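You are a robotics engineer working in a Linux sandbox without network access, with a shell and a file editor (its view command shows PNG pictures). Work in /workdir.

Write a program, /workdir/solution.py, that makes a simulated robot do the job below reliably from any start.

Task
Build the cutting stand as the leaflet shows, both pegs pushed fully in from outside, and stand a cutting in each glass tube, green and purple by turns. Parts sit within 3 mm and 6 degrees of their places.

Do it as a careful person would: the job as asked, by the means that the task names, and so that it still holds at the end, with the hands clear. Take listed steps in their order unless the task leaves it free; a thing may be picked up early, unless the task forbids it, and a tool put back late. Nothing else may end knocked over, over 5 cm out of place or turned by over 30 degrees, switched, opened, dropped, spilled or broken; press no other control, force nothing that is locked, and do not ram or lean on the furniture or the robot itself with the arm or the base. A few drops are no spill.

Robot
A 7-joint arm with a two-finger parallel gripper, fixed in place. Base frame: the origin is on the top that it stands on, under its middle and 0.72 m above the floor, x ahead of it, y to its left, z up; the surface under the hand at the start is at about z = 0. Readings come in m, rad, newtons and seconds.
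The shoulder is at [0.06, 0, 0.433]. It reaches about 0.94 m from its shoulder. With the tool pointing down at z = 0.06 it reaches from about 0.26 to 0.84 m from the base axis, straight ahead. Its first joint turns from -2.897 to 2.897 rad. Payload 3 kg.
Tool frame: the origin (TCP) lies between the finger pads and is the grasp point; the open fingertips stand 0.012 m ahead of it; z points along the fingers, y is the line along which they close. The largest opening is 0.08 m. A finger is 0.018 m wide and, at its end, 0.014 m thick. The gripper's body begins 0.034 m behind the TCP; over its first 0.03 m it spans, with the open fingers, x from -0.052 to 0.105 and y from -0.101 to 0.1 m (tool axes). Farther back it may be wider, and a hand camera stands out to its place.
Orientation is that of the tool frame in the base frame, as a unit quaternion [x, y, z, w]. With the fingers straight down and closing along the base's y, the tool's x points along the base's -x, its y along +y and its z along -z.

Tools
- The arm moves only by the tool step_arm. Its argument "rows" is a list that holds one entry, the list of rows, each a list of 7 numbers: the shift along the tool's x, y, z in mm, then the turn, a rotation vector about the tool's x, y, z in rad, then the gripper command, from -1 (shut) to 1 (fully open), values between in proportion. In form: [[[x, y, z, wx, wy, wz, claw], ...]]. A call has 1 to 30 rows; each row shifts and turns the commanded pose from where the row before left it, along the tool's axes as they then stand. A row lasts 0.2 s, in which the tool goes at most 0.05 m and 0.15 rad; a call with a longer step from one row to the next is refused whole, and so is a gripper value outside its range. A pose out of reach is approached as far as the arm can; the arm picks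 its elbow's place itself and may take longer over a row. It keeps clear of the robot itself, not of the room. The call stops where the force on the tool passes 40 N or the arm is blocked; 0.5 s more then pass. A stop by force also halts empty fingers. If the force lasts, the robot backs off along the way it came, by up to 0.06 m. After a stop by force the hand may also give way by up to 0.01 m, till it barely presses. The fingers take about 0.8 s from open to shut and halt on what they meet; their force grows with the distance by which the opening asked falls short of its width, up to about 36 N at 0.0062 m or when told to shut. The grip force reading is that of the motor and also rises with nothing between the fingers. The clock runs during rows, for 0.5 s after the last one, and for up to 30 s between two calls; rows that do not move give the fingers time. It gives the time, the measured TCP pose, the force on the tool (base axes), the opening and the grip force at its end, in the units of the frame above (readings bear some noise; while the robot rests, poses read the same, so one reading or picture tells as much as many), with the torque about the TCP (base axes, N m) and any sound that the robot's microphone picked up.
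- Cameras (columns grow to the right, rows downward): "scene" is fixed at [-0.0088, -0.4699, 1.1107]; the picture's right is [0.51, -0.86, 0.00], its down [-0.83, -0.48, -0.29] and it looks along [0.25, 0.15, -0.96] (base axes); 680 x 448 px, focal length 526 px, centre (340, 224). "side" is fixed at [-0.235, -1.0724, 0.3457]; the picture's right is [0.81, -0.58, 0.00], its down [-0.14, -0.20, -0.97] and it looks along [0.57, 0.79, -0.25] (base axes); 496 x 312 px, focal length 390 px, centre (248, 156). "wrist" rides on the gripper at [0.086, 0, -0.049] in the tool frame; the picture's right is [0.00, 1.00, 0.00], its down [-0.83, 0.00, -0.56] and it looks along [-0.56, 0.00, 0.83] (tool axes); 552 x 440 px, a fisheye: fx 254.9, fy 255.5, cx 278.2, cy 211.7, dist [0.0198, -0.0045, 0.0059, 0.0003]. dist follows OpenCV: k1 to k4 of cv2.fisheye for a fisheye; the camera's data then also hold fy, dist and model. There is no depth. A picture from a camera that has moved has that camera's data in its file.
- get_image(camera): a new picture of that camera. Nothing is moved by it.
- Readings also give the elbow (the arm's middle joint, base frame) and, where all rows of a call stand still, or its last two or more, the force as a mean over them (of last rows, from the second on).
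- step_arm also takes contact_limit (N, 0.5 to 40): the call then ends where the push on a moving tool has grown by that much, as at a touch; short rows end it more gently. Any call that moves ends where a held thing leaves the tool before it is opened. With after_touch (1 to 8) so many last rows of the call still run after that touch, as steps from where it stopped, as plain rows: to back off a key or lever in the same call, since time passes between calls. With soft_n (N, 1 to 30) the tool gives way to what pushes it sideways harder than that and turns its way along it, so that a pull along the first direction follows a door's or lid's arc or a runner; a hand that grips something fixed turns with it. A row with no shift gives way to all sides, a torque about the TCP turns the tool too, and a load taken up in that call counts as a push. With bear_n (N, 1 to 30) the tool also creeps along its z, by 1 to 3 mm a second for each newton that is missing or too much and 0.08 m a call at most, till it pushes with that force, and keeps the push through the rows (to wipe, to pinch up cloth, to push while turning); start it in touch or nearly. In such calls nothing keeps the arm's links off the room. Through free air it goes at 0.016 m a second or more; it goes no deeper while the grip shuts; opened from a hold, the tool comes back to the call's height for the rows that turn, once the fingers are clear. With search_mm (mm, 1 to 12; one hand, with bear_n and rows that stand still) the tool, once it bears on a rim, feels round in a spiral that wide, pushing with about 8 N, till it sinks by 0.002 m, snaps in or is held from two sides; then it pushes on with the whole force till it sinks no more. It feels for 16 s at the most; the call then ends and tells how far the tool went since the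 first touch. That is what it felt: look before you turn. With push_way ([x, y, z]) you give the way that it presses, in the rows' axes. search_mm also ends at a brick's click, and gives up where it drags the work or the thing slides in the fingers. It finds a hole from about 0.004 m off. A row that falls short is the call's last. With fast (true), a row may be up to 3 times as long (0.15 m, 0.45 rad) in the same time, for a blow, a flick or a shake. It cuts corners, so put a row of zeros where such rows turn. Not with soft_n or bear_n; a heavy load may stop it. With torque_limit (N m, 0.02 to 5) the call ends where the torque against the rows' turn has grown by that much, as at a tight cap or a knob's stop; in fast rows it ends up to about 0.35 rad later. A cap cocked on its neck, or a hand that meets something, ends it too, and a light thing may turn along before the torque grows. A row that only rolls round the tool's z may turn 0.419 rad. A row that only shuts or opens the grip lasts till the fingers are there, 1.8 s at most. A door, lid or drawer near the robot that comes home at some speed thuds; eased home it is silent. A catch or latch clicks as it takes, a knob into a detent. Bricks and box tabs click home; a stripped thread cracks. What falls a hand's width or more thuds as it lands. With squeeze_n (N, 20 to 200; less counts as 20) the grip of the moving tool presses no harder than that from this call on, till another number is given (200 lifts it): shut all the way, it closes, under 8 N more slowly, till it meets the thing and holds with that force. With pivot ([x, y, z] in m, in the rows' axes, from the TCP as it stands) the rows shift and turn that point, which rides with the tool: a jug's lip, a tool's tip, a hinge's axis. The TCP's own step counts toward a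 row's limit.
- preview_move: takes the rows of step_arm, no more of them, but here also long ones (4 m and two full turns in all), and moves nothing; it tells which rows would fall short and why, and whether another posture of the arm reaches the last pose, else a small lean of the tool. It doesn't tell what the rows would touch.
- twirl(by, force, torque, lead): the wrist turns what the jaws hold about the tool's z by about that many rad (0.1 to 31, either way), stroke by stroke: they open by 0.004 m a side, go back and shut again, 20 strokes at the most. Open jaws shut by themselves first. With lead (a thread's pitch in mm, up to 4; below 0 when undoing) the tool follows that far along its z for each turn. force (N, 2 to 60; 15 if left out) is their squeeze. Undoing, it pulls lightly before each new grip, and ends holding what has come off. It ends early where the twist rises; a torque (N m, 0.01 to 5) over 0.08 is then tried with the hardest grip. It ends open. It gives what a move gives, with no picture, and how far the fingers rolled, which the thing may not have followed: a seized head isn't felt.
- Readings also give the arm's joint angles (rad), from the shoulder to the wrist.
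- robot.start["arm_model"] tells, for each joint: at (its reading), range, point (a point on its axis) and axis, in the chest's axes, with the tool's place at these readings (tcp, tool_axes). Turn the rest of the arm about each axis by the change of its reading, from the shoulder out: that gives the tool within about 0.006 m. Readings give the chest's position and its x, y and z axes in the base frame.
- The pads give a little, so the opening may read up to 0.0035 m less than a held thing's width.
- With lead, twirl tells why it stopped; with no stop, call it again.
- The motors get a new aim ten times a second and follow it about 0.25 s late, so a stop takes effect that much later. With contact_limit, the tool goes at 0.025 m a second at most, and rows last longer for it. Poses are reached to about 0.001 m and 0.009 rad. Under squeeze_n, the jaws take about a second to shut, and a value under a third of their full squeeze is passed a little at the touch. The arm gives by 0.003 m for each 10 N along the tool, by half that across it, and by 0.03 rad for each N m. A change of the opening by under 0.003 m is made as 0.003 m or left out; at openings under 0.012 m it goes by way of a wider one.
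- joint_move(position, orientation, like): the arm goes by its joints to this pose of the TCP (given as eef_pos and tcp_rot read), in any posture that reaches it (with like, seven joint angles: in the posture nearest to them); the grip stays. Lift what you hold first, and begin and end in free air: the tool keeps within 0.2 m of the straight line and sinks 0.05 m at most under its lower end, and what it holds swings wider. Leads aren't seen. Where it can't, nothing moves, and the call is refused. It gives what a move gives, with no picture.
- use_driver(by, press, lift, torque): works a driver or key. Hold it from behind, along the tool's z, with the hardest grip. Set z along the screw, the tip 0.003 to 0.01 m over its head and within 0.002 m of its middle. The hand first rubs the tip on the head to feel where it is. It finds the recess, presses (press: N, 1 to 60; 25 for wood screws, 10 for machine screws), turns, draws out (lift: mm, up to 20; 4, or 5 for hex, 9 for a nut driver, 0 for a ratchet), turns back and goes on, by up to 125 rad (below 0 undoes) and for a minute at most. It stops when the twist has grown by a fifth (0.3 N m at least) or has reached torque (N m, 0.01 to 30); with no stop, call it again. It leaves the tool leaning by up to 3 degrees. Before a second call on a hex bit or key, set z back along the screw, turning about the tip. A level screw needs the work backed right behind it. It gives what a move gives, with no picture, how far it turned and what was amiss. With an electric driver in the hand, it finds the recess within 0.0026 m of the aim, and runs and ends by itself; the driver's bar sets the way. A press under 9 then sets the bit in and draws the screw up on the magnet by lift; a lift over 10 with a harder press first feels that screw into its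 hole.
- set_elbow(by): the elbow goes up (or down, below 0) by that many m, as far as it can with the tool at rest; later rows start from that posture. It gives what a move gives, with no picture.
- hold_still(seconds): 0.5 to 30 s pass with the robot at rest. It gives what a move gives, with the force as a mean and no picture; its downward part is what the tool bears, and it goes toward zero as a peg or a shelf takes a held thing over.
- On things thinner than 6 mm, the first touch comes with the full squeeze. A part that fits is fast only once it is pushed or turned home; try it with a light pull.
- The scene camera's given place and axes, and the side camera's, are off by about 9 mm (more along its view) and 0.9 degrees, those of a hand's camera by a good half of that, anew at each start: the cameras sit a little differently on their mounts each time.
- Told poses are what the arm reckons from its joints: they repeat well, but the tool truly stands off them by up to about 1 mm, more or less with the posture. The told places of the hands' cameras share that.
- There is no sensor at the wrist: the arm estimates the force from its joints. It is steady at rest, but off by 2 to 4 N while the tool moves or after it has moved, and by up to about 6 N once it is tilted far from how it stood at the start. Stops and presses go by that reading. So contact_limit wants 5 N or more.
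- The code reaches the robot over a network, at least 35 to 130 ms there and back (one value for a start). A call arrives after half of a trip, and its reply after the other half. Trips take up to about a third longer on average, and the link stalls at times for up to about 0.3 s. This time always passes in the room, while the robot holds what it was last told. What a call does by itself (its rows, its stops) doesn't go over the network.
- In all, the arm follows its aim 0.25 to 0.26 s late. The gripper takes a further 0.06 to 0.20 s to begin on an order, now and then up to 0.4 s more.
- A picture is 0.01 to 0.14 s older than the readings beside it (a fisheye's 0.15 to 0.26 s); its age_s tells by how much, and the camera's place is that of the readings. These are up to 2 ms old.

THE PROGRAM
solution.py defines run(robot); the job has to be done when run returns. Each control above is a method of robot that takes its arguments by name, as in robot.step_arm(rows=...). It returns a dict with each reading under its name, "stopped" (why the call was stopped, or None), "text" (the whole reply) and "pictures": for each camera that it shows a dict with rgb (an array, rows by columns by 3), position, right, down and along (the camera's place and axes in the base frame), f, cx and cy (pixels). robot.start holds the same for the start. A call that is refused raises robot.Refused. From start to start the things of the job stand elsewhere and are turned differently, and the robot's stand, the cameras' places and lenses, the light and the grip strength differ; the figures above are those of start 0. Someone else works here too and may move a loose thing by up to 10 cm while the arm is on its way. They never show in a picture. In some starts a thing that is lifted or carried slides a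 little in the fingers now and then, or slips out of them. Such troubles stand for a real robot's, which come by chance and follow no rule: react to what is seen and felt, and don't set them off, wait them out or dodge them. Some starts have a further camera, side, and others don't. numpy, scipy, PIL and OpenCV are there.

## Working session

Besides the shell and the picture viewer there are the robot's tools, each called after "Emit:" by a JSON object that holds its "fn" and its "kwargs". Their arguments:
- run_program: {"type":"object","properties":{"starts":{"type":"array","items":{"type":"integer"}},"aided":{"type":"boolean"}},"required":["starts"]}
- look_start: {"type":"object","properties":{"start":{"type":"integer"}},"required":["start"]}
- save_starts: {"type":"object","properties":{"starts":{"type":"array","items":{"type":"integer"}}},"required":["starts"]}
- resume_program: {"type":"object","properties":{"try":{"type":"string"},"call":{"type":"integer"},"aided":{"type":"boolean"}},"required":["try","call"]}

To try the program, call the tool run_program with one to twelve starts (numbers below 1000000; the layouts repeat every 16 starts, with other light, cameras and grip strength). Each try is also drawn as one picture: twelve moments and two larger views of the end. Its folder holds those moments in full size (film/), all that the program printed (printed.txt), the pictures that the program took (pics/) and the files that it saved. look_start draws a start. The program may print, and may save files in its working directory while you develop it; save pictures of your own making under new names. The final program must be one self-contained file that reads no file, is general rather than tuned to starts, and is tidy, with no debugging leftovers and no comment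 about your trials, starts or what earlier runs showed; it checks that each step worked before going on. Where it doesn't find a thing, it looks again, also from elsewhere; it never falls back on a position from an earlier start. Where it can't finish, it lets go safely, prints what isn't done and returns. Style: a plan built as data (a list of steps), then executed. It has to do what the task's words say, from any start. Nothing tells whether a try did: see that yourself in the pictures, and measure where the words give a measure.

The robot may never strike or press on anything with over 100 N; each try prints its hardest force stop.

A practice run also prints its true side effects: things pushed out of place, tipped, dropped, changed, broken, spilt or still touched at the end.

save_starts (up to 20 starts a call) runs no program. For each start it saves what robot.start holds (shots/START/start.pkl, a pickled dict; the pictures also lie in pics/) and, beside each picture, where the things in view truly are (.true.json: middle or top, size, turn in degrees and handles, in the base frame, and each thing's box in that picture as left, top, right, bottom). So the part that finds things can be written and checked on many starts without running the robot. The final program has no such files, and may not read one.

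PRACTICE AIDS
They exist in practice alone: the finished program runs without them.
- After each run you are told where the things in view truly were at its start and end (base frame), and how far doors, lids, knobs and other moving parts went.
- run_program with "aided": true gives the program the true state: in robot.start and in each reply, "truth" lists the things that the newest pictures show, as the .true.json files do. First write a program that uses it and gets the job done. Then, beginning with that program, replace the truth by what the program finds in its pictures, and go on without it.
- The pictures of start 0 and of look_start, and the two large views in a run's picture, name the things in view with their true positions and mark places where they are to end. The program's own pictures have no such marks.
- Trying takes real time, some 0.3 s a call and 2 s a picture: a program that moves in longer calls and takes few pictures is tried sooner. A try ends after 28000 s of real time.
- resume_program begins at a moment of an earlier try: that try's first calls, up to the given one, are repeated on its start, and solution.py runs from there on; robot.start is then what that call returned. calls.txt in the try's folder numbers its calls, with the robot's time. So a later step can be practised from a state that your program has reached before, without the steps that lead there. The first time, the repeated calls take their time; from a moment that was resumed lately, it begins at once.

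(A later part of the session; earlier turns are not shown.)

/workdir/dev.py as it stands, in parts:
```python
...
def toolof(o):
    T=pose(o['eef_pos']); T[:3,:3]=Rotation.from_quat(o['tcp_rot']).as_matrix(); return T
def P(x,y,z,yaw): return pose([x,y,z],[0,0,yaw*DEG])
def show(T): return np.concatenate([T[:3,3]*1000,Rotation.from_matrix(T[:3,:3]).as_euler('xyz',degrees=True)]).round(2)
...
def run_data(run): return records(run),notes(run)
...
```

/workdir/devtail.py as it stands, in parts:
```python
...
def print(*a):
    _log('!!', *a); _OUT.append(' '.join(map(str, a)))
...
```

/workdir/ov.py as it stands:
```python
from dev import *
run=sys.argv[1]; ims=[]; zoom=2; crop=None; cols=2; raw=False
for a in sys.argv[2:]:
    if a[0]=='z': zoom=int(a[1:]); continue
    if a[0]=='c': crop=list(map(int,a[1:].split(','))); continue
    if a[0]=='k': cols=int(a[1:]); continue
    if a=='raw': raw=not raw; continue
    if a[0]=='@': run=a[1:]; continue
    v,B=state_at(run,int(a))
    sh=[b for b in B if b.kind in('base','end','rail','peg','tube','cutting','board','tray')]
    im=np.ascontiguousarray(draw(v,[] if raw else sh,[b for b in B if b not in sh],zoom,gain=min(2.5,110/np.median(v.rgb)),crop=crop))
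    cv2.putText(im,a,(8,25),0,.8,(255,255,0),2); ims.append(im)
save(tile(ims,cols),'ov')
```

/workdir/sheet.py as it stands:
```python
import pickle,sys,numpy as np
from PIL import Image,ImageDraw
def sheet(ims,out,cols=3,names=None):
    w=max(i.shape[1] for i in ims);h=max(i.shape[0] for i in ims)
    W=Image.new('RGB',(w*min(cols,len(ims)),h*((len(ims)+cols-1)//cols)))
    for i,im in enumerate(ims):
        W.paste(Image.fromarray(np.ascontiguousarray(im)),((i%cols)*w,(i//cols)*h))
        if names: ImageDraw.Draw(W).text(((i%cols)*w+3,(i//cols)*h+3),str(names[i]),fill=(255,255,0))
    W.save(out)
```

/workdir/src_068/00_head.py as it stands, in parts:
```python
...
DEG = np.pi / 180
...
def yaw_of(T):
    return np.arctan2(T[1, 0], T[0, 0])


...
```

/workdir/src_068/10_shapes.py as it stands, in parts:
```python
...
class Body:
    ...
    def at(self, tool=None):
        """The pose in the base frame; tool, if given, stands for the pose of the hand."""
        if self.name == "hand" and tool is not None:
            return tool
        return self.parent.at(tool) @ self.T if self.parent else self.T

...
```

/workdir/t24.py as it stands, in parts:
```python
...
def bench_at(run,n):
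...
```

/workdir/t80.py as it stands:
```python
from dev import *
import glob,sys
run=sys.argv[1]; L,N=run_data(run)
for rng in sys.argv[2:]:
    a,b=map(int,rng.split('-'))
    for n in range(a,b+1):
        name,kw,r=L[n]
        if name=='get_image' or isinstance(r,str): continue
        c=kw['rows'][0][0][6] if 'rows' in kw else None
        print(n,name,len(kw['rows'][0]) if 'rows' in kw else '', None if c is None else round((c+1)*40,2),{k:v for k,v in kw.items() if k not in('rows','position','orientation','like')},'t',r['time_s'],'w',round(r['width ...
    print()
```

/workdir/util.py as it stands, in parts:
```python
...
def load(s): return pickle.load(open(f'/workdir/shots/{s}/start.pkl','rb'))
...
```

```bash
cd /workdir && grep -n -E '^\[(4[3-9][0-9]|5[0-2][0-9])\]' runs/069_start30021/log.txt | grep -v candidate | cut -c1-200 | head -60; ./py t80.py 069_start30021 440-485 | cut -c1-200
```

```text
357:[430] recognise purple cutting Match(share=np.float64(0.8484848484848485), count=33) [-3.41 -0.74 -1.65  0.29  2.09  3.82]
358:[430] take purple cutting True (np.float64(3.0), array([  -4.69,   -2.11,  112.04, -180.  ,   60.  , -155.76]))
359:[435] recognise purple cutting Match(share=np.float64(0.8181818181818182), count=33) [-0.73 -0.01  0.93 -0.31  0.25 -0.6 ]
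360:[438] width 0.0018 squeeze 0.0 off [-0.05 -0.16  0.09  0.25 -0.11  0.02]
362:[439] === step green cutting in tube 3 t 753.9 cpu 84
363:[448] search board True [ 773.04 -305.23    0.      0.      0.     -5.42]
364:[448] take green cutting False (np.float64(9.2), array([  -6.68,    2.46,  117.23, -150.23,  -86.81,  -49.79]))
365:[454] recognise green cutting Match(share=np.float64(0.13636363636363635), count=44) [  0.27   1.73  -2.51   2.09   1.12 -12.05]
367:[454] === step purple cutting in tube 4 t 779.6 cpu 86
368:[466] search green cutting True [ 878.46 -109.93    9.8    85.99   60.57 -103.08]
369:[466] take purple cutting True (np.float64(3.1), array([  -4.78,   -1.9 ,  112.04, -180.  ,   60.  , -158.26]))
370:[473] recognise purple cutting Match(share=np.float64(0.9090909090909091), count=33) [ 2.2   0.64 -0.02  0.01 -1.21 -5.47]
371:[473] take purple cutting True (np.float64(3.1), array([  -4.61,   -2.29,  112.04, -180.  ,   60.  , -153.62]))
374:[477] === step green cutting in tube 5 t 818.8 cpu 89
375:[477] take green cutting True (np.float64(4.4), array([ -10.17,    3.13,  115.22, -180.  ,   60.  ,  162.91]))
376:[484] recognise green cutting Match(share=np.float64(1.0), count=46) [-0.44  0.41 -0.41  0.42 -0.51 -4.89]
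377:[484] take green cutting True (np.float64(4.1), array([ -10.4 ,    2.26,  115.22, -180.  ,   60.  ,  167.73]))
378:[489] recognise green cutting Match(share=np.float64(1.0), count=46) [-0.27  0.2   0.17  0.03  0.13  0.07]
379:[492] width 0.0042 squeeze 5.8 off [-0.3   0.24  0.56  0.16  0.08 -0.09]
380:[499]     held 0.97 37 [-2.6  -0.39 -2.37 -3.08 -0.05 -1.43]
381:[499]     stand 0.94 5 False [ 407.44 -317.28   21.9    -0.01    0.01   -2.  ] lean -0.0
382:[500]   gate 94.95145912562009 tip 0 [0. 0. 0.]
383:[501]       land [-0.14  0.12]
384:[502]     held 1.0 37 [-1.94  1.71 -2.04  6.14  0.58  3.62]
385:[502]     stand 0.79 59 False [ 407.18 -316.84   21.79   -0.04   -0.02   -1.78] lean -0.0
386:[502]   before [ 1.35 -1.08 -0.41]
387:[504]     held 0.97 37 [-2.61 -0.39 -2.14 -3.01 -0.33 -1.41]
388:[504]     stand 0.76 147 False [ 407.1  -316.59   21.7    -0.05    0.05   -1.61] lean -0.0
389:[504]   inside [ -0.46   0.41 -19.4 ]
390:[511]     stand 0.73 252 False [ 407.68 -315.9    21.77    0.17   -0.05   -1.68] lean -0.0
391:[511]   sight green cutting Match(share=np.float64(0.9444444444444444), count=18) [ 7.95 -5.67  1.38 -1.8   0.89 10.95]
392:[515]     stand 0.83 614 False [ 407.46 -317.12   21.54   -0.13   -0.06   -1.46] lean -0.0
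393:[515]   sight green cutting Match(share=np.float64(0.9722222222222222), count=36) [ 5.84 -5.72  1.48 -1.41  2.03  9.95]
394:[515] === step purple cutting in tube 2 t 886.7 cpu 93
395:[515] take purple cutting True (np.float64(4.8), array([  -3.4 ,    3.86,  112.04, -180.  ,   60.  ,  131.38]))
396:[521] recognise purple cutting Match(share=np.float64(0.9375), count=32) [-0.45 -0.   -0.93  0.03  0.43 -0.32]
397:[521] take purple cutting True (np.float64(4.8), array([  -3.7 ,    3.57,  112.04, -180.  ,   60.  ,  135.97]))
398:[526] recognise purple cutting Match(share=np.float64(0.896551724137931), count=29) [ 0.3  -0.09  0.36 -0.06 -0.17  0.71]
399:[529] width 0.0042 squeeze 7.0 off [ 0.24 -0.22 -0.26  0.05 -0.15  0.15]
440 step_arm 6 16.0 {'contact_limit': 10} t 756.6 w 15.7 F 0.1 [3.3, -0.1, 1.6] [ 796. -243.  118.] 
441 step_arm 7 16.0 {'contact_limit': 10} t 760.0 w 15.7 F 0.0 [2.4, 0.4, 0.8] [ 751. -268.  148.] 
442 joint_move  None {} t 762.1 w 15.7 F 0.1 [3.6, -1.1, 2.5] [ 772. -223.  333.] 
443 joint_move  None {} t 764.1 w 15.7 F 0.1 [3.1, -1.8, 2.1] [ 779. -244.  281.] 
444 step_arm 1 16.0 {} t 764.9 w 15.7 F 0.0 [3.1, -1.9, 2.2] [ 779. -244.  281.] 
446 joint_move  None {} t 768.4 w 15.7 F 0.0 [3.2, 0.3, -0.8] [ 648. -275.  269.] 
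447 step_arm 1 16.0 {} t 769.1 w 15.7 F 0.0 [3.2, 0.3, -0.9] [ 648. -275.  269.] 
449 joint_move  None {} t 773.1 w 15.7 F 0.0 [3.3, -1.0, 1.4] [ 768. -109.  133.] 
450 step_arm 1 16.0 {} t 773.9 w 15.7 F 0.0 [3.0, -0.8, 1.3] [ 767. -110.  133.] 
452 joint_move  None {} t 778.9 w 15.7 F 0.0 [2.8, 0.9, 1.3] [768. -76. 123.] 
453 step_arm 1 16.0 {} t 779.6 w 15.7 F 0.0 [2.8, 1.0, 1.3] [768. -76. 123.] 
455 joint_move  None {} t 781.8 w 15.7 F 0.0 [1.4, -1.0, 1.2] [ 732. -158.  282.] 
456 step_arm 1 16.0 {} t 782.6 w 15.7 F 0.0 [1.3, -1.0, 1.1] [ 732. -158.  282.] 
458 joint_move  None {} t 786.4 w 15.7 F 0.0 [2.4, -0.2, 1.1] [ 595. -188.  236.] 
459 step_arm 1 16.0 {} t 787.1 w 15.7 F 0.0 [2.4, -0.2, 1.0] [ 595. -187.  236.] 
461 joint_move  None {} t 790.9 w 15.7 F 0.1 [2.0, 0.0, 0.9] [ 824. -115.  269.] 
462 step_arm 1 16.0 {} t 791.8 w 15.7 F 0.1 [2.7, 1.1, 0.9] [ 825. -114.  269.] 
464 joint_move  None {} t 797.6 w 15.7 F 0.1 [0.8, 1.8, 1.9] [709.   4. 256.] 
465 step_arm 1 16.0 {} t 798.4 w 15.7 F 0.0 [0.9, 1.9, 1.9] [709.   4. 256.] 
467 joint_move  None {} t 802.7 w 15.7 F 0.1 [3.3, 1.0, 1.4] [ 818. -157.  185.] 
468 step_arm 1 16.0 {} t 803.5 w 15.7 F 0.0 [3.3, 0.9, 1.4] [ 818. -157.  184.] 
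470 joint_move  None {} t 806.5 w 15.7 F 0.1 [1.8, 1.3, 0.2] [ 805. -178.  243.] 
471 joint_move  None {} t 809.3 w 15.7 F 0.1 [5.3, 2.3, -0.2] [ 805. -253.  165.] 
472 step_arm 1 16.0 {} t 810.1 w 15.7 F 0.1 [5.3, 2.4, -0.2] [ 805. -253.  165.] 
474 step_arm 3 0.0 {'squeeze_n': 200} t 811.8 w 0.0 F 21.7 [5.2, 1.6, 0.1] [ 805. -253.  165.] 
475 joint_move  None {} t 813.6 w 0.0 F 22.2 [3.4, 1.0, 0.2] [ 818. -241.  295.] 
476 joint_move  None {} t 815.2 w 0.0 F 0.1 [3.8, 0.2, 0.0] [ 825. -230.  155.] the force on the tool passed its limit at 59 N (the readings are from 
477 step_arm 7 0.0 {'contact_limit': 15} t 818.8 w 0.0 F 0.1 [3.1, 1.4, 1.0] [ 827. -240.  230.] 
478 joint_move  None {} t 821.7 w 0.0 F 0.1 [3.0, -1.5, 1.3] [ 750. -125.  121.] 
479 step_arm 1 0.0 {} t 822.5 w 0.0 F 0.1 [2.9, -1.7, 1.3] [ 750. -126.  121.] 
481 joint_move  None {} t 826.6 w 0.0 F 0.0 [2.0, 0.1, 0.1] [ 778. -128.  251.] 
482 joint_move  None {} t 830.7 w 0.0 F 0.0 [3.2, 0.3, 1.7] [794. -84.  88.] 
483 step_arm 1 0.0 {} t 831.5 w 0.0 F 0.2 [3.6, 1.0, 1.8] [795. -84.  88.] 
485 step_arm 3 0.0 {'squeeze_n': 200} t 833.1 w 0.0 F 0.0 [3.6, 0.9, 1.8] [795. -84.  88.] 
```

```bash
cd /workdir && cat > t99.py <<'E'
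from t24 import *
run='069_start30021'
L,N=run_data(run)
for n in range(469,479):
    k,o=L[n][1],L[n][2]
    print(n,L[n][0],{a:np.round(v,3) for a,v in k.items() if a!='rows'})
    if not isinstance(o,str) and 'eef_pos' in o: print('    ',show(toolof(o)),np.round(o['joint angles'],2),o['elbow'],o['stopped'])
print(L[476][2]['text'])
w=bench_at(run,473); b=w.bench
for x in b.bodies: print(x.name, show(x.at()))
E
./py t99.py; cat src/40_arm*; ./py ov.py 069_start30021 469 473 480 484 z2 k2
```

```text
# ---------------------------------------------------------------- driving the arm

WIDEST = 0.08
ROW_TIME = 0.2


class Arm:
    """The robot's controls, in terms of poses in the base frame."""

    def __init__(self, robot):
        self.robot = robot
        self.mishaps = (Trouble, robot.Refused, ValueError, LookupError)       # what may end a step early
        self.hand = Body("hand", None)
        self.mounts = collections.defaultdict(Mount)
        self._note(robot.start)
        self.aim = self.T       # the commanded pose, from which the next rows go on
        self.opening = min(self.width, WIDEST)
        self.first = {name: self._view(name, picture) for name, picture in robot.start["pictures"].items()}
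        self.at_rest = True

    @property
    def T(self):
        return self.hand.T

    def _note(self, reply):
        self.hand.T = pose(reply["eef_pos"])
        self.hand.T[:3, :3] = Rotation.from_quat(reply["tcp_rot"]).as_matrix()
        self.q, self.stopped = np.array(reply["joint angles"], float), reply.get("stopped")
        self.width, self.squeeze = reply["width"], reply["grasp_force"]
        self.force = np.array(reply["force"], float)  # dev
        self.hand.shape = hand_shape(round(self.width, 3))
        self.at_rest = False

    def _view(self, camera, picture):
        return View(picture, self.mounts[camera], self.T, round(self.width, 3))

    def _send(self, moves, **options):
        claw = float(np.clip(2 * self.opening / WIDEST - 1, -1, 1))
        rows = [[float(v) for v in move * [1e3, 1e3, 1e3, 1, 1, 1]] + [claw] for move in moves]
        self._note(self.robot.step_arm(rows=[rows], **options))

    def _arrived(self, aim):
        """Notes the commanded pose, unless the tool has stayed far from it."""
        distance, angle = gap(self.T, aim)
        near = distance < 0.005 and angle < 0.04
        self.aim = aim if near else self.T
        return near

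    def glide(self, corners, speed=0.06, touch=None, rest=False, **options):
        """Goes straight from pose to pose; touch (N) ends it at a contact. Tells whether it got there."""
        way = [self.aim] + list(corners)
        poses = line_up(way, speed * ROW_TIME, 0.06)
        moves = [twist(move) for move in inv(poses[:-1]) @ poses[1:]] + [np.zeros(6)] * (2 if rest else 0)
        if touch:
            options["contact_limit"] = touch
        for some in np.array_split(np.array(moves), -(-len(moves) // 30)):
            self._send(some, **options)
            if self.stopped:
                poses = line_up(way, 0.0003, 0.003)
                self._arrived(poses[np.argmin(((poses - self.T)[:, :3] ** 2 @ [0.01, 0.01, 0.01, 1]).sum(1))])
                return False
        self.at_rest = rest
        return self._arrived(way[-1])

    def land(self, T, tip, axis, tolerances):
        """Goes to T, and comes at it anew along an axis till a tip is as near to its place as the tolerances ask.

        tip is in the tool's axes; each tolerance is a direction, divided by the miss that is allowed along it.
        """
        way = [T]
        for _ in range(8):
            self.aim = blend(self.aim, self.T, 0.4)
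            if not self.glide(way, touch=10, rest=True):
                return False
            note("      land", (carry(self.T, tip) - carry(T, tip)) @ tolerances.T)  # dev
            if np.linalg.norm(tolerances @ (carry(self.T, tip) - carry(T, tip))) < 1:
                break
            way = [moved(T, 0.002 * axis), T]
        return True

    def feel(self, way):
        """Presses the held thing along a way and feels round for a hole, till it sinks no more."""
        self._send(np.zeros((2, 6)), bear_n=8, search_mm=4, push_way=(way @ self.T[:3, :3]).tolist())
        self.aim = self.T

    def wipe(self, stroke):
        """Goes along a stroke with the fingertips bearing lightly on what is under them."""
        count = int(np.linalg.norm(stroke) / 0.003) + 1
        move = np.append(stroke @ self.T[:3, :3] / count, np.zeros(3))
        self._send([0 * move] * 4 + [move] * count, bear_n=5)
        self.aim = self.T

    def jaws(self, opening, squeeze=None):
        self.opening = min(opening, WIDEST)
        self._send(np.zeros((3, 6)), **({"squeeze_n": squeeze} if squeeze else {}))
        self.at_rest = True

    def swing(self, q):
        """Goes by its joints to this posture, in halves if the robot won't do it at once. Tells whether it got there."""
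        T = forward(q)[0]
        try:
            self._note(self.robot.joint_move(position=T[:3, 3].tolist(), like=q.tolist(),
                                             orientation=Rotation.from_matrix(T[:3, :3]).as_quat().tolist()))
        except self.robot.Refused:
            return np.abs(q - self.q).max() > 0.6 and self.swing((self.q + q) / 2) and self.swing(q)
        self._arrived(T)
        return not self.stopped

    def look(self, camera="wrist"):
        if not self.at_rest:
            self._send(np.zeros((1, 6)))
            self.at_rest = True
        view = self._view(camera, self.robot.get_image(camera=camera)["pictures"][camera])
        self.hand.T = view.tool
        return viewTraceback (most recent call last):
  File "/workdir/t99.py", line 6, in <module>
    print(n,L[n][0],{a:np.round(v,3) for a,v in k.items() if a!='rows'})
                       ~~~~~~~~^^^^^
    return _wrapfunc(a, 'round', decimals=decimals, out=out)
    return _wrapit(obj, method, *args, **kwds)
    result = getattr(arr, method)(*args, **kwds)
numpy._core._exceptions._UFuncNoLoopError: ufunc 'multiply' did not contain a loop with signature matching types (dtype('<U5'), dtype('float64')) -> None
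```

View /workdir/v/ov.png

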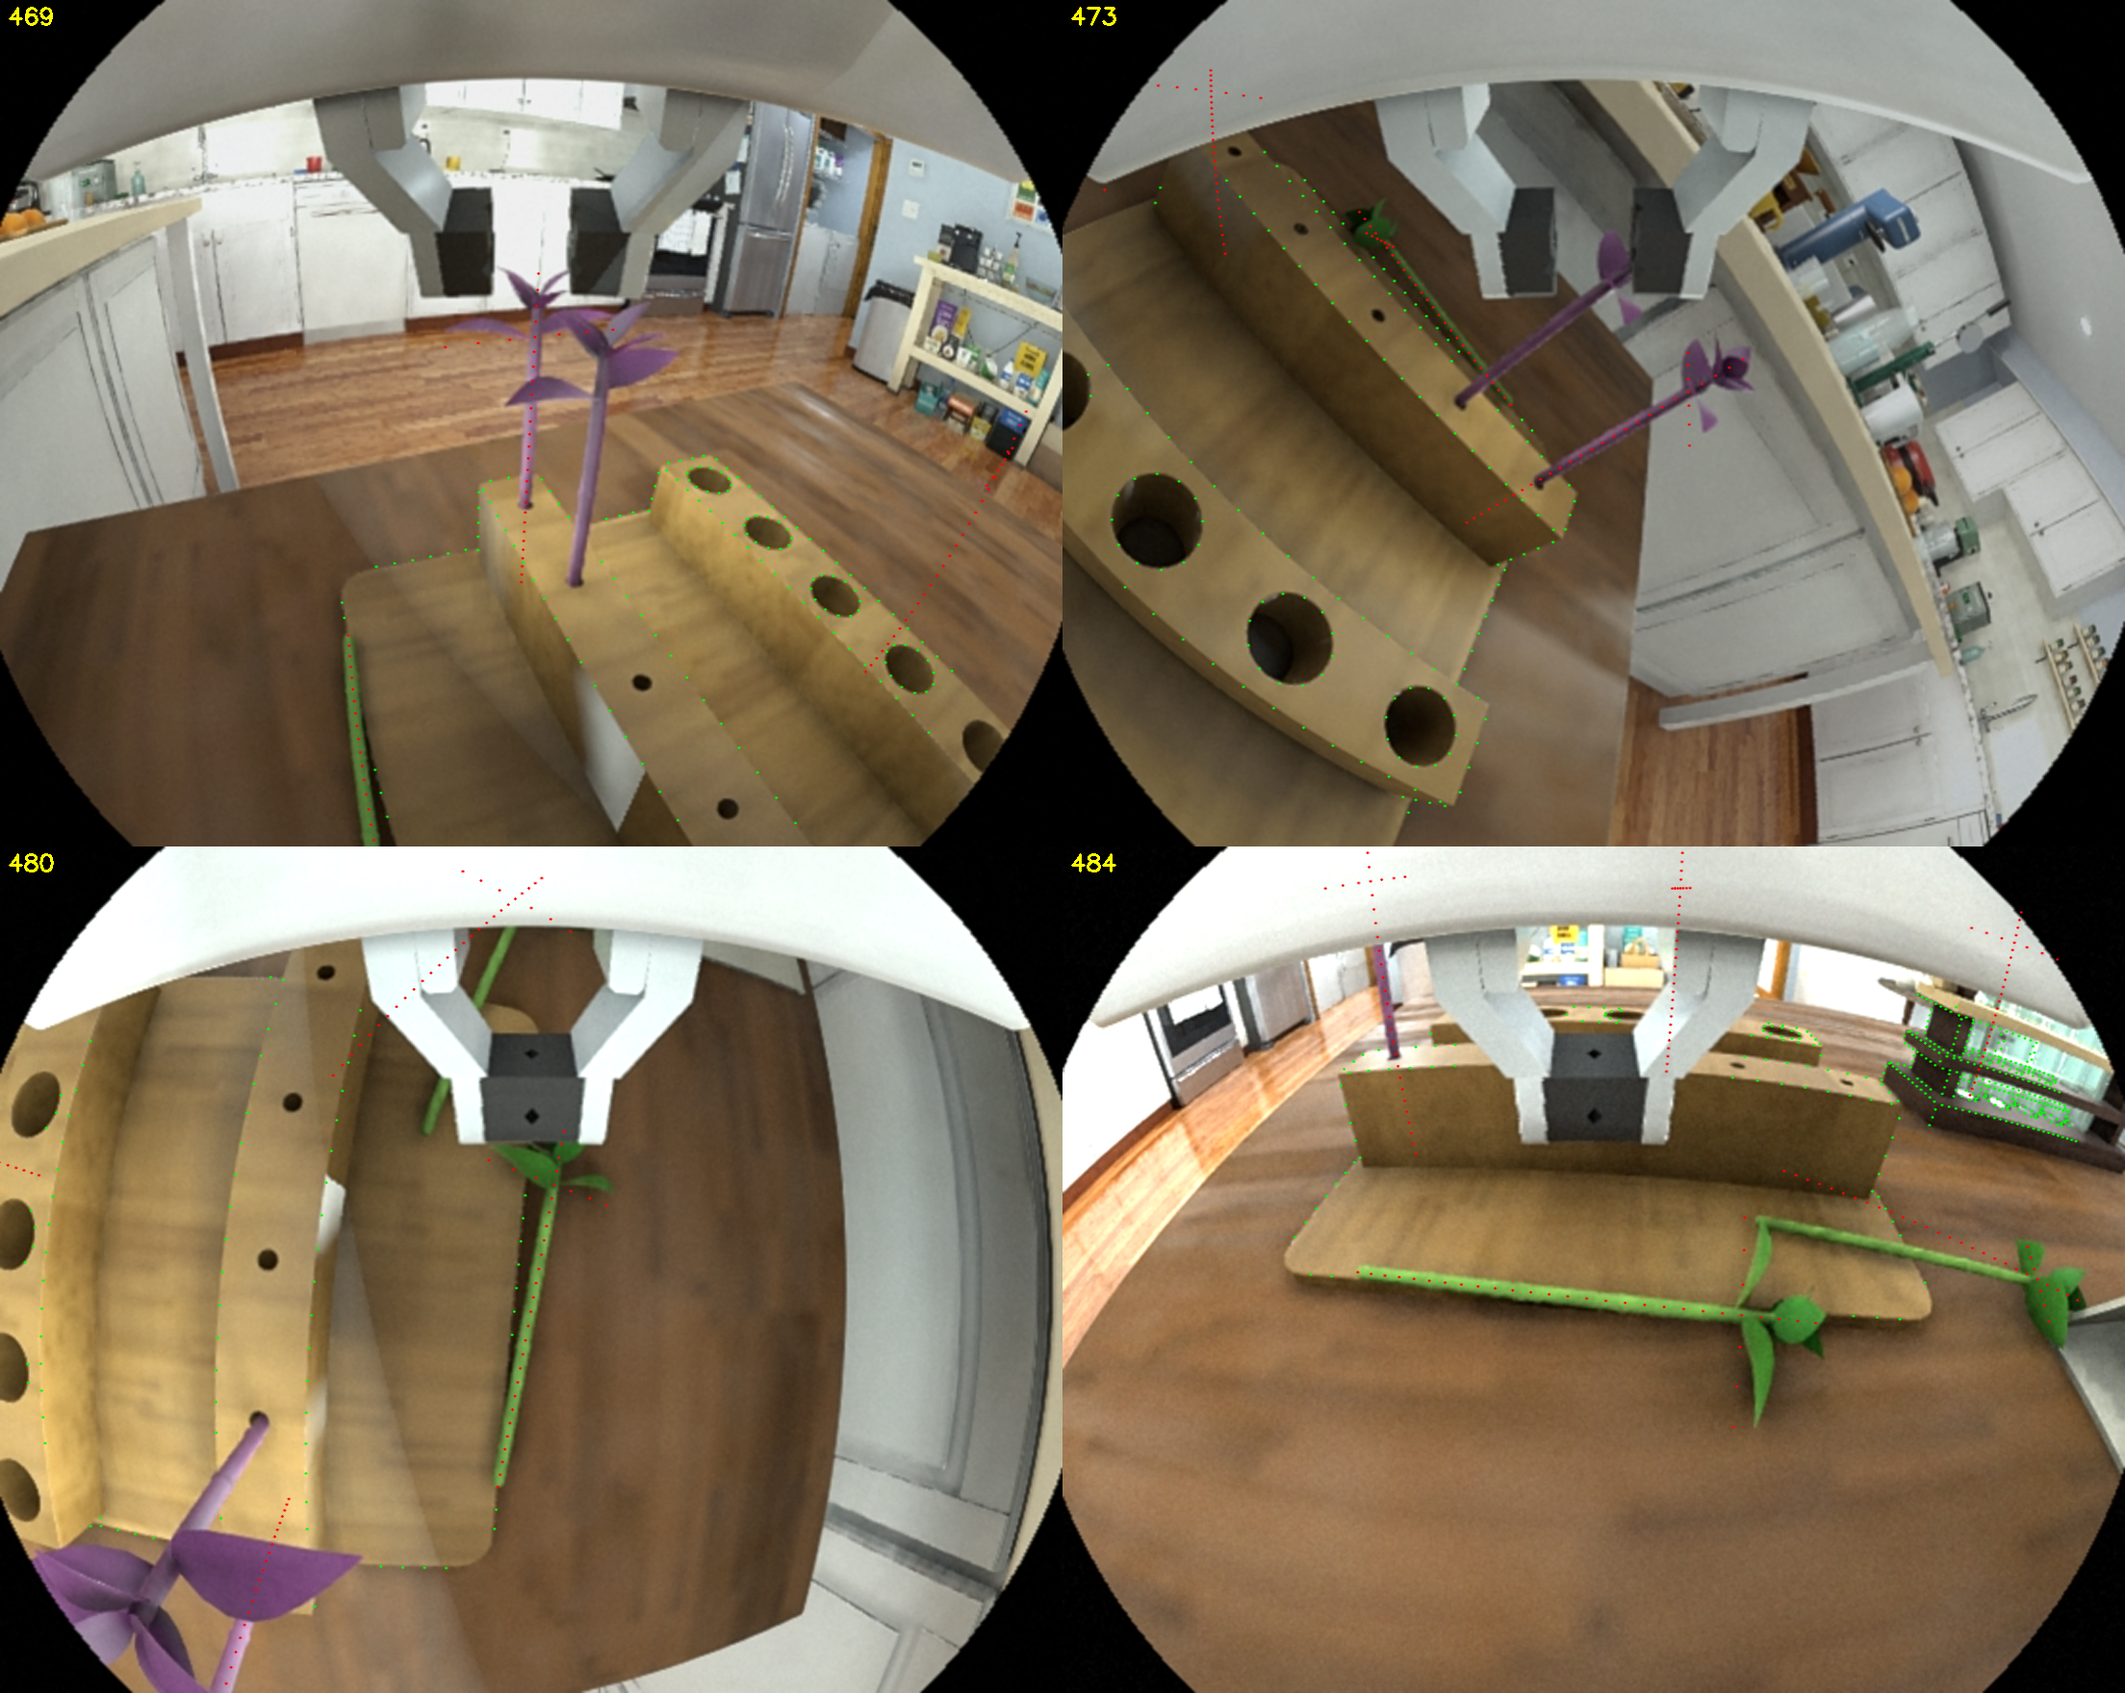

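```bash
cd /workdir && cat > t99.py <<'E'
from t24 import *
run='069_start30021'
L,N=run_data(run)
last={}
for n,_,st in N:
    for k,((name,kind,col,W,T,par),known) in enumerate(zip(st['bodies'],st['known'])):
        if kind in('cutting','board'):
            s=(tuple(show(W).round(0)),par,known)
            if last.get(k)!=s and n<530: print(n,k,name,show(W),par,known)
            last[k]=s
for n in range(474,478):
    k,o=L[n][1],L[n][2]
    print(n,L[n][0],{a:np.round(v,3) for a,v in k.items() if a!='rows'})
    if not isinstance(o,str) and 'eef_pos' in o: print('    ',show(toolof(o)),np.round(o['joint angles'],2),o['elbow'],o['stopped'])
E
./py t99.py; grep -n -E '!!' runs/069_start30021/log.txt
```

```text
36 3 board [ 739.57 -335.13   -0.32   -0.02    0.04   -0.03] None True
36 18 green cutting [ 851.05 -140.62    9.59   84.16   66.79 -107.79] None True
36 19 green cutting [ 613.85 -307.09   10.44   83.95  -60.8  -157.75] None True
36 20 green cutting [ 703.7  -181.47   10.37   70.48  -83.44 -106.01] None True
36 21 purple cutting [ 841.36 -221.6     6.56   -2.11   -2.04    3.03] board True
36 22 purple cutting [ 739.57 -335.13   -0.32   -0.02    0.04   -0.03] None False
269 21 purple cutting [ 841.53 -221.68    6.98   -2.1    -2.07    2.97] board True
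307 21 purple cutting [ 841.32 -221.45    6.98   -2.1    -2.07    3.06] board True
326 21 purple cutting [ 841.53 -221.15    6.98   -2.1    -2.07    2.95] board True
347 17 green cutting [ 851.05 -140.62    9.59   84.16   66.79 -107.79] None True
347 18 green cutting [ 613.85 -307.09   10.44   83.95  -60.8  -157.75] None True
347 19 green cutting [ 703.7  -181.47   10.37   70.48  -83.44 -106.01] None True
347 20 purple cutting [ 841.83 -221.18    6.98   -2.1    -2.07    3.02] board True
354 3 board [ 740.82 -335.72    0.      0.      0.     -0.27] None True
354 20 purple cutting [ 843.09 -222.61    6.98   -2.1    -2.07    2.79] board True
360 3 board [ 740.02 -334.7     0.      0.      0.     -0.03] None True
360 20 purple cutting [ 841.83 -221.18    6.98   -2.1    -2.07    3.02] board True
363 3 board [ 740.77 -334.77    0.      0.      0.     -0.23] None True
363 20 purple cutting [ 842.97 -221.61    6.98   -2.1    -2.07    2.82] board True
393 18 green cutting [ 614.58 -307.15   10.53   86.15  -58.19 -159.83] None True
398 18 green cutting [ 614.38 -307.09   10.55   86.1   -55.   -159.69] None True
407 18 green cutting [ 486.95 -319.17  177.23    0.37   -0.47  178.71] hand True
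408 18 green cutting [ 487.44 -318.6   176.27    0.17   -0.02 -171.53] hand True
409 18 green cutting [ 487.34 -319.1   145.07    0.17   -0.02 -171.53] hand True
410 18 green cutting [ 487.53 -318.43  144.06   -0.28    0.22 -173.98] hand True
412 18 green cutting [ 489.38 -316.06  114.61   -1.24    1.42 -172.46] hand True
419 18 green cutting [ 489.35 -315.86   42.09   -1.53    1.53 -172.28] base True
419 18 green cutting [ 485.05 -310.33   28.88   -2.32   -1.25 -130.92] base True
422 18 green cutting [ 484.59 -311.75   28.2    -2.14   -1.65 -131.07] base True
422 18 green cutting [ 482.04 -317.48   21.93   -1.14   -5.05 -135.07] base True
430 20 purple cutting [ 839.66 -222.57    5.23   -1.94    0.16    6.56] board True
435 20 purple cutting [ 838.94 -222.64    6.16   -2.25    0.39    5.95] board True
439 21 purple cutting [ 838.94 -222.64    6.16   -2.25    0.39    5.95] board False
448 3 board [ 773.04 -305.23    0.      0.      0.     -5.42] None True
448 21 purple cutting [ 838.94 -222.64    6.16   -2.25    0.39    5.95] None False
448 21 purple cutting [ 880.95 -202.44    6.16   -2.25    0.39    0.76] board True
454 17 green cutting [ 853.16 -142.82    9.92   85.86   78.89 -108.32] None True
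454 17 green cutting [ 482.04 -317.48   21.93   -1.14   -5.05 -135.07] base True
454 18 green cutting [ 703.7  -181.47   10.37   70.48  -83.44 -106.01] None True
454 20 purple cutting [ 880.95 -202.44    6.16   -2.25    0.39    0.76] board True
454 21 green cutting [ 851.05 -140.62    9.59   84.16   66.79 -107.79] None False
466 21 green cutting [ 878.46 -109.93    9.8    85.99   60.57 -103.08] None False
466 21 green cutting [ 878.46 -109.93    9.8    85.99   60.57 -103.08] None True
473 20 purple cutting [ 883.14 -201.77    6.1    -2.26   -1.03   -4.66] board True
484 21 green cutting [ 878.86 -110.14   10.37   84.58   65.4  -105.11] None True
489 21 green cutting [ 878.7  -110.18   10.7    84.9    65.34 -104.79] None True
499 21 green cutting [ 327.35 -315.22  175.5     0.58   -0.01  148.83] hand True
499 17 green cutting [ 482.41 -317.57   22.5    -1.23   -4.82 -135.32] base True
500 21 green cutting [ 327.6  -314.79  172.62   -0.05   -0.01  145.57] hand True
501 21 green cutting [ 327.2  -314.19  145.22   -0.05   -0.01  145.57] hand True
502 21 green cutting [ 328.49 -315.38  144.35   -0.15    0.8   134.95] hand True
502 17 green cutting [ 482.15 -316.85   22.43   -1.19   -4.82 -135.1 ] base True
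504 21 green cutting [ 326.77 -313.84  113.37   -0.11   -0.26  145.38] hand True
504 17 green cutting [ 482.07 -316.37   22.25   -1.23   -4.88 -134.92] base True
511 17 green cutting [ 482.66 -315.77   22.45   -1.31   -4.65 -134.99] base True
511 21 green cutting [ 327.09 -313.15   38.01   -0.39   -0.33  145.45] base True
511 21 green cutting [ 324.33 -304.41   23.12   -1.98    0.87  156.7 ] base True
515 17 green cutting [ 482.43 -316.72   22.23   -1.09   -4.87 -134.79] base True
515 21 green cutting [ 324.06 -305.93   22.82   -1.7     1.    156.92] base True
515 21 green cutting [ 325.84 -307.07   22.92   -1.31    2.13  155.92] base True
521 20 purple cutting [ 882.7  -201.77    5.16   -2.23   -0.61   -4.99] board True
526 20 purple cutting [ 882.99 -201.87    5.53   -2.29   -0.75   -4.28] board True
474 step_arm {'squeeze_n': np.int64(200)}
     [ 805.2  -253.    165.3  -130.16    3.82  -73.25] [-1.09  1.31  0.9   1.53 -0.34  0.11 -2.44] [0.2651, -0.252, 0.4629] None
475 joint_move {'position': array([ 0.818, -0.241,  0.295]), 'like': array([-1.059,  1.005,  0.926,  1.611,  0.367,  0.198, -2.155]), 'orientation': array([-0.477,  0.745, -0.08 ,  0.46 ])}
     [ 818.4  -241.    295.2  -135.34   37.36  -98.93] [-1.07  1.01  0.94  1.61  0.32  0.19 -2.12] [0.2599, -0.225, 0.559] None
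476 joint_move {'position': array([ 0.82 , -0.22 ,  0.118]), 'like': array([-0.915,  1.349,  0.891,  1.365,  0.991,  0.115, -2.249]), 'orientation': array([-0.174,  0.849,  0.076,  0.494])}
     [ 825.4  -229.6   155.4  -163.15   59.13 -139.36] [-0.94  1.29  0.9   1.41  0.89  0.14 -2.25] [0.299, -0.22, 0.4721] the force on the tool passed its limit at 59 N (the readings are from after the stop); the commanded pose is now the measured one
477 step_arm {'contact_limit': np.int64(15)}
     [ 827.4  -240.2   230.3  -143.89   50.52 -114.21] [-0.96  1.11  0.86  1.49  0.77  0.2  -2.29] [0.2871, -0.215, 0.5259] None
287:!! tube 5 in the stand: the tube couldn't be reached
361:!! purple cutting in tube 2: the purple cutting wasn't caught
366:!! green cutting in tube 3: the green cutting isn't where it was
373:!! purple cutting in tube 4: the arm met something on its way
417:!! green cutting in tube 3: the green cutting isn't where it was
499:!! The stand is built, with a cutting in each tube.
```

```bash
cd /workdir && cat > t100.py <<'E'
from dev import *
import collections
S=collections.defaultdict(list)
for f in sorted(glob.glob('v/spy_*.pkl')):
    rows,final=pickle.load(open(f,'rb')); run=f[6:-4]
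    if run=='069_start30012': final['base']=P(.328,.378,.022,76)
    for n,name,cam,reach,out in rows:
        tr=[];fa=[]
        for q,m,T in out:
            d=np.linalg.norm((T-final[name])[:2,3]); a=abs((yaw_of(T)-yaw_of(final[name])+np.pi/(2 if name=='base' else 1))%(np.pi*(1 if name=='base' else 2))-np.pi/(2 if name=='base' else 1))
            (tr if d<(0.045 if cam=='scene' or name=='leaflet' else 0.03) and a<8*DEG else fa).append((round(q,2),m[1],run,round(d*1000),round(a/DEG)))
        S[name,cam,reach>0.2].append((max(tr,default=(0,0,run)),max(fa,default=(0,0,run))))
for k in sorted(S):
    v=S[k]; print(k,len(v)); print('   true',np.array(sorted(x[0][0] for x in v))[:24]); print('   false',sorted((x[1]+(x[0][0],) for x in v),reverse=True)[:5])
E
./py t100.py
```

```text
('base', 'scene', True) 97
   true [0.   0.   0.   0.   0.   0.   0.   0.   0.   0.   0.04 0.17 0.19 0.31 0.38 0.4  0.4  0.4  0.41 0.43 0.52 0.52 0.65 0.66]
   false [(0.83, 54, '069_start30012', 306, 17, 0), (0.67, 186, '069_start30023', 50, 1, 0.89), (0.67, 27, '063_start20044', 87, 30, 0.72), (0.65, 120, '069_start30017', 55, 0, 0.85), (0.63, 186, '068_start30011', 61, 0, 0.87)]
('base', 'wrist', False) 48
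   true [0.   0.69 0.71 0.72 0.73 0.74 0.77 0.78 0.78 0.78 0.78 0.78 0.78 0.79 0.79 0.79 0.79 0.79 0.8  0.8  0.8  0.8  0.8  0.81]
   false [(0.67, 54, '069_start30012', 306, 17, 0), (0.66, 188, '054_start20004', 42, 0, 0.86), (0.65, 175, '063_start20032', 37, 0, 0.87), (0.64, 186, '054_start20013', 40, 0, 0.81), (0.62, 180, '068_start30011', 38, 0, 0.85)]
('base', 'wrist', True) 49
   true [0.   0.71 0.73 0.73 0.73 0.73 0.74 0.74 0.75 0.75 0.77 0.77 0.77 0.77 0.78 0.78 0.78 0.78 0.78 0.79 0.79 0.79 0.8  0.8 ]
   false [(0.65, 186, '069_start30013', 40, 0, 0.8), (0.65, 186, '054_start20013', 39, 0, 0.82), (0.64, 186, '063_start20034', 44, 0, 0.81), (0.63, 186, '068_start30011', 38, 0, 0.84), (0.62, 184, '069_start30022', 39, 0, 0.83)]
('board', 'scene', True) 96
   true [0.   0.34 0.36 0.49 0.52 0.55 0.59 0.76 0.82 0.82 0.82 0.83 0.83 0.84 0.84 0.84 0.85 0.85 0.85 0.85 0.85 0.85 0.86 0.86]
   false [(0.7, 241, '069_start30015', 57, 1, 0.89), (0.69, 242, '063_start20037', 54, 0, 0.91), (0.69, 230, '068_start30001', 56, 0, 0.91), (0.68, 238, '054_start20011', 53, 0, 0.89), (0.68, 223, '069_start30013', 48, 1, 0.91)]
('board', 'wrist', False) 192
   true [0.35 0.36 0.4  0.42 0.43 0.44 0.44 0.46 0.49 0.5  0.5  0.59 0.61 0.61 0.62 0.63 0.64 0.64 0.64 0.64 0.65 0.65 0.65 0.65]
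   false [(0.68, 219, '069_start30017', 55, 0, 0.88), (0.66, 221, '054_start20001', 53, 1, 0.84), (0.65, 225, '063_start20037', 52, 0, 0.82), (0.65, 202, '054_start20004', 51, 0, 0.86), (0.64, 240, '069_start30019', 50, 0, 0.88)]
('board', 'wrist', True) 48
   true [0.31 0.66 0.66 0.71 0.71 0.72 0.72 0.73 0.73 0.73 0.75 0.75 0.76 0.76 0.76 0.77 0.77 0.77 0.78 0.78 0.78 0.78 0.78 0.79]
   false [(0.64, 250, '054_start20013', 47, 0, 0.82), (0.64, 235, '069_start30018', 46, 1, 0.83), (0.63, 225, '069_start30017', 50, 0, 0.86), (0.62, 246, '069_start30013', 49, 0, 0.8), (0.61, 254, '063_start20037', 60, 0, 0.8)]
('leaflet', 'scene', True) 98
   true [0.24 0.41 0.41 0.52 0.53 0.57 0.57 0.61 0.64 0.65 0.65 0.66 0.66 0.67 0.68 0.68 0.71 0.71 0.72 0.72 0.72 0.73 0.73 0.73]
   false [(0.69, 155, '068_start30011', 49, 1, 0.79), (0.61, 166, '069_start30014', 65, 1, 0.72), (0.61, 91, '069_start30020', 51, 2, 0.88), (0.59, 153, '063_start20045', 87, 0, 0.86), (0.57, 196, '054_start20021', 59, 0, 0.85)]
('leaflet', 'wrist', True) 53
   true [0.62 0.62 0.64 0.64 0.64 0.65 0.65 0.71 0.74 0.74 0.75 0.75 0.75 0.75 0.76 0.76 0.77 0.77 0.77 0.77 0.77 0.77 0.78 0.78]
   false [(0.5, 114, '063_start20037', 47, 0, 0.62), (0.5, 114, '063_start20037', 47, 0, 0.62), (0.4, 157, '069_start30013', 72, 0, 0.78), (0.35, 162, '069_start30015', 68, 0, 0.79), (0.32, 138, '063_start20032', 90, 0, 0.84)]
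('tray', 'scene', True) 96
   true [0.   0.15 0.15 0.18 0.18 0.2  0.22 0.22 0.23 0.24 0.26 0.27 0.27 0.33 0.37 0.45 0.49 0.5  0.53 0.59 0.64 0.66 0.69 0.72]
   false [(0.79, 632, '063_start20032', 81, 179, 0.95), (0.78, 292, '068_start30009', 81, 180, 0.88), (0.77, 562, '068_start30007', 66, 180, 0.95), (0.77, 562, '068_start30007', 66, 180, 0.95), (0.77, 522, '068_start30010', 79, 179, 0)]
('tray', 'wrist', False) 96
   true [0.39 0.42 0.43 0.47 0.61 0.61 0.64 0.81 0.81 0.82 0.83 0.83 0.83 0.84 0.84 0.84 0.84 0.85 0.85 0.85 0.85 0.85 0.85 0.86]
   false [(0.69, 589, '068_start30011', 43, 0, 0.91), (0.67, 676, '054_start20013', 39, 0, 0.94), (0.67, 645, '069_start30013', 38, 0, 0.9), (0.66, 643, '069_start30022', 36, 0, 0.91), (0.66, 595, '063_start20034', 41, 0, 0.9)]
('tray', 'wrist', True) 48
   true [0.31 0.34 0.34 0.37 0.41 0.42 0.48 0.5  0.51 0.54 0.72 0.75 0.76 0.78 0.79 0.79 0.79 0.79 0.8  0.81 0.81 0.81 0.82 0.82]
   false [(0.78, 346, '069_start30016', 88, 180, 0.88), (0.71, 435, '063_start20037', 78, 180, 0.86), (0.7, 179, '054_start20000', 87, 180, 0.84), (0.69, 437, '069_start30019', 86, 180, 0.87), (0.68, 459, '068_start30000', 82, 180, 0.82)]
```

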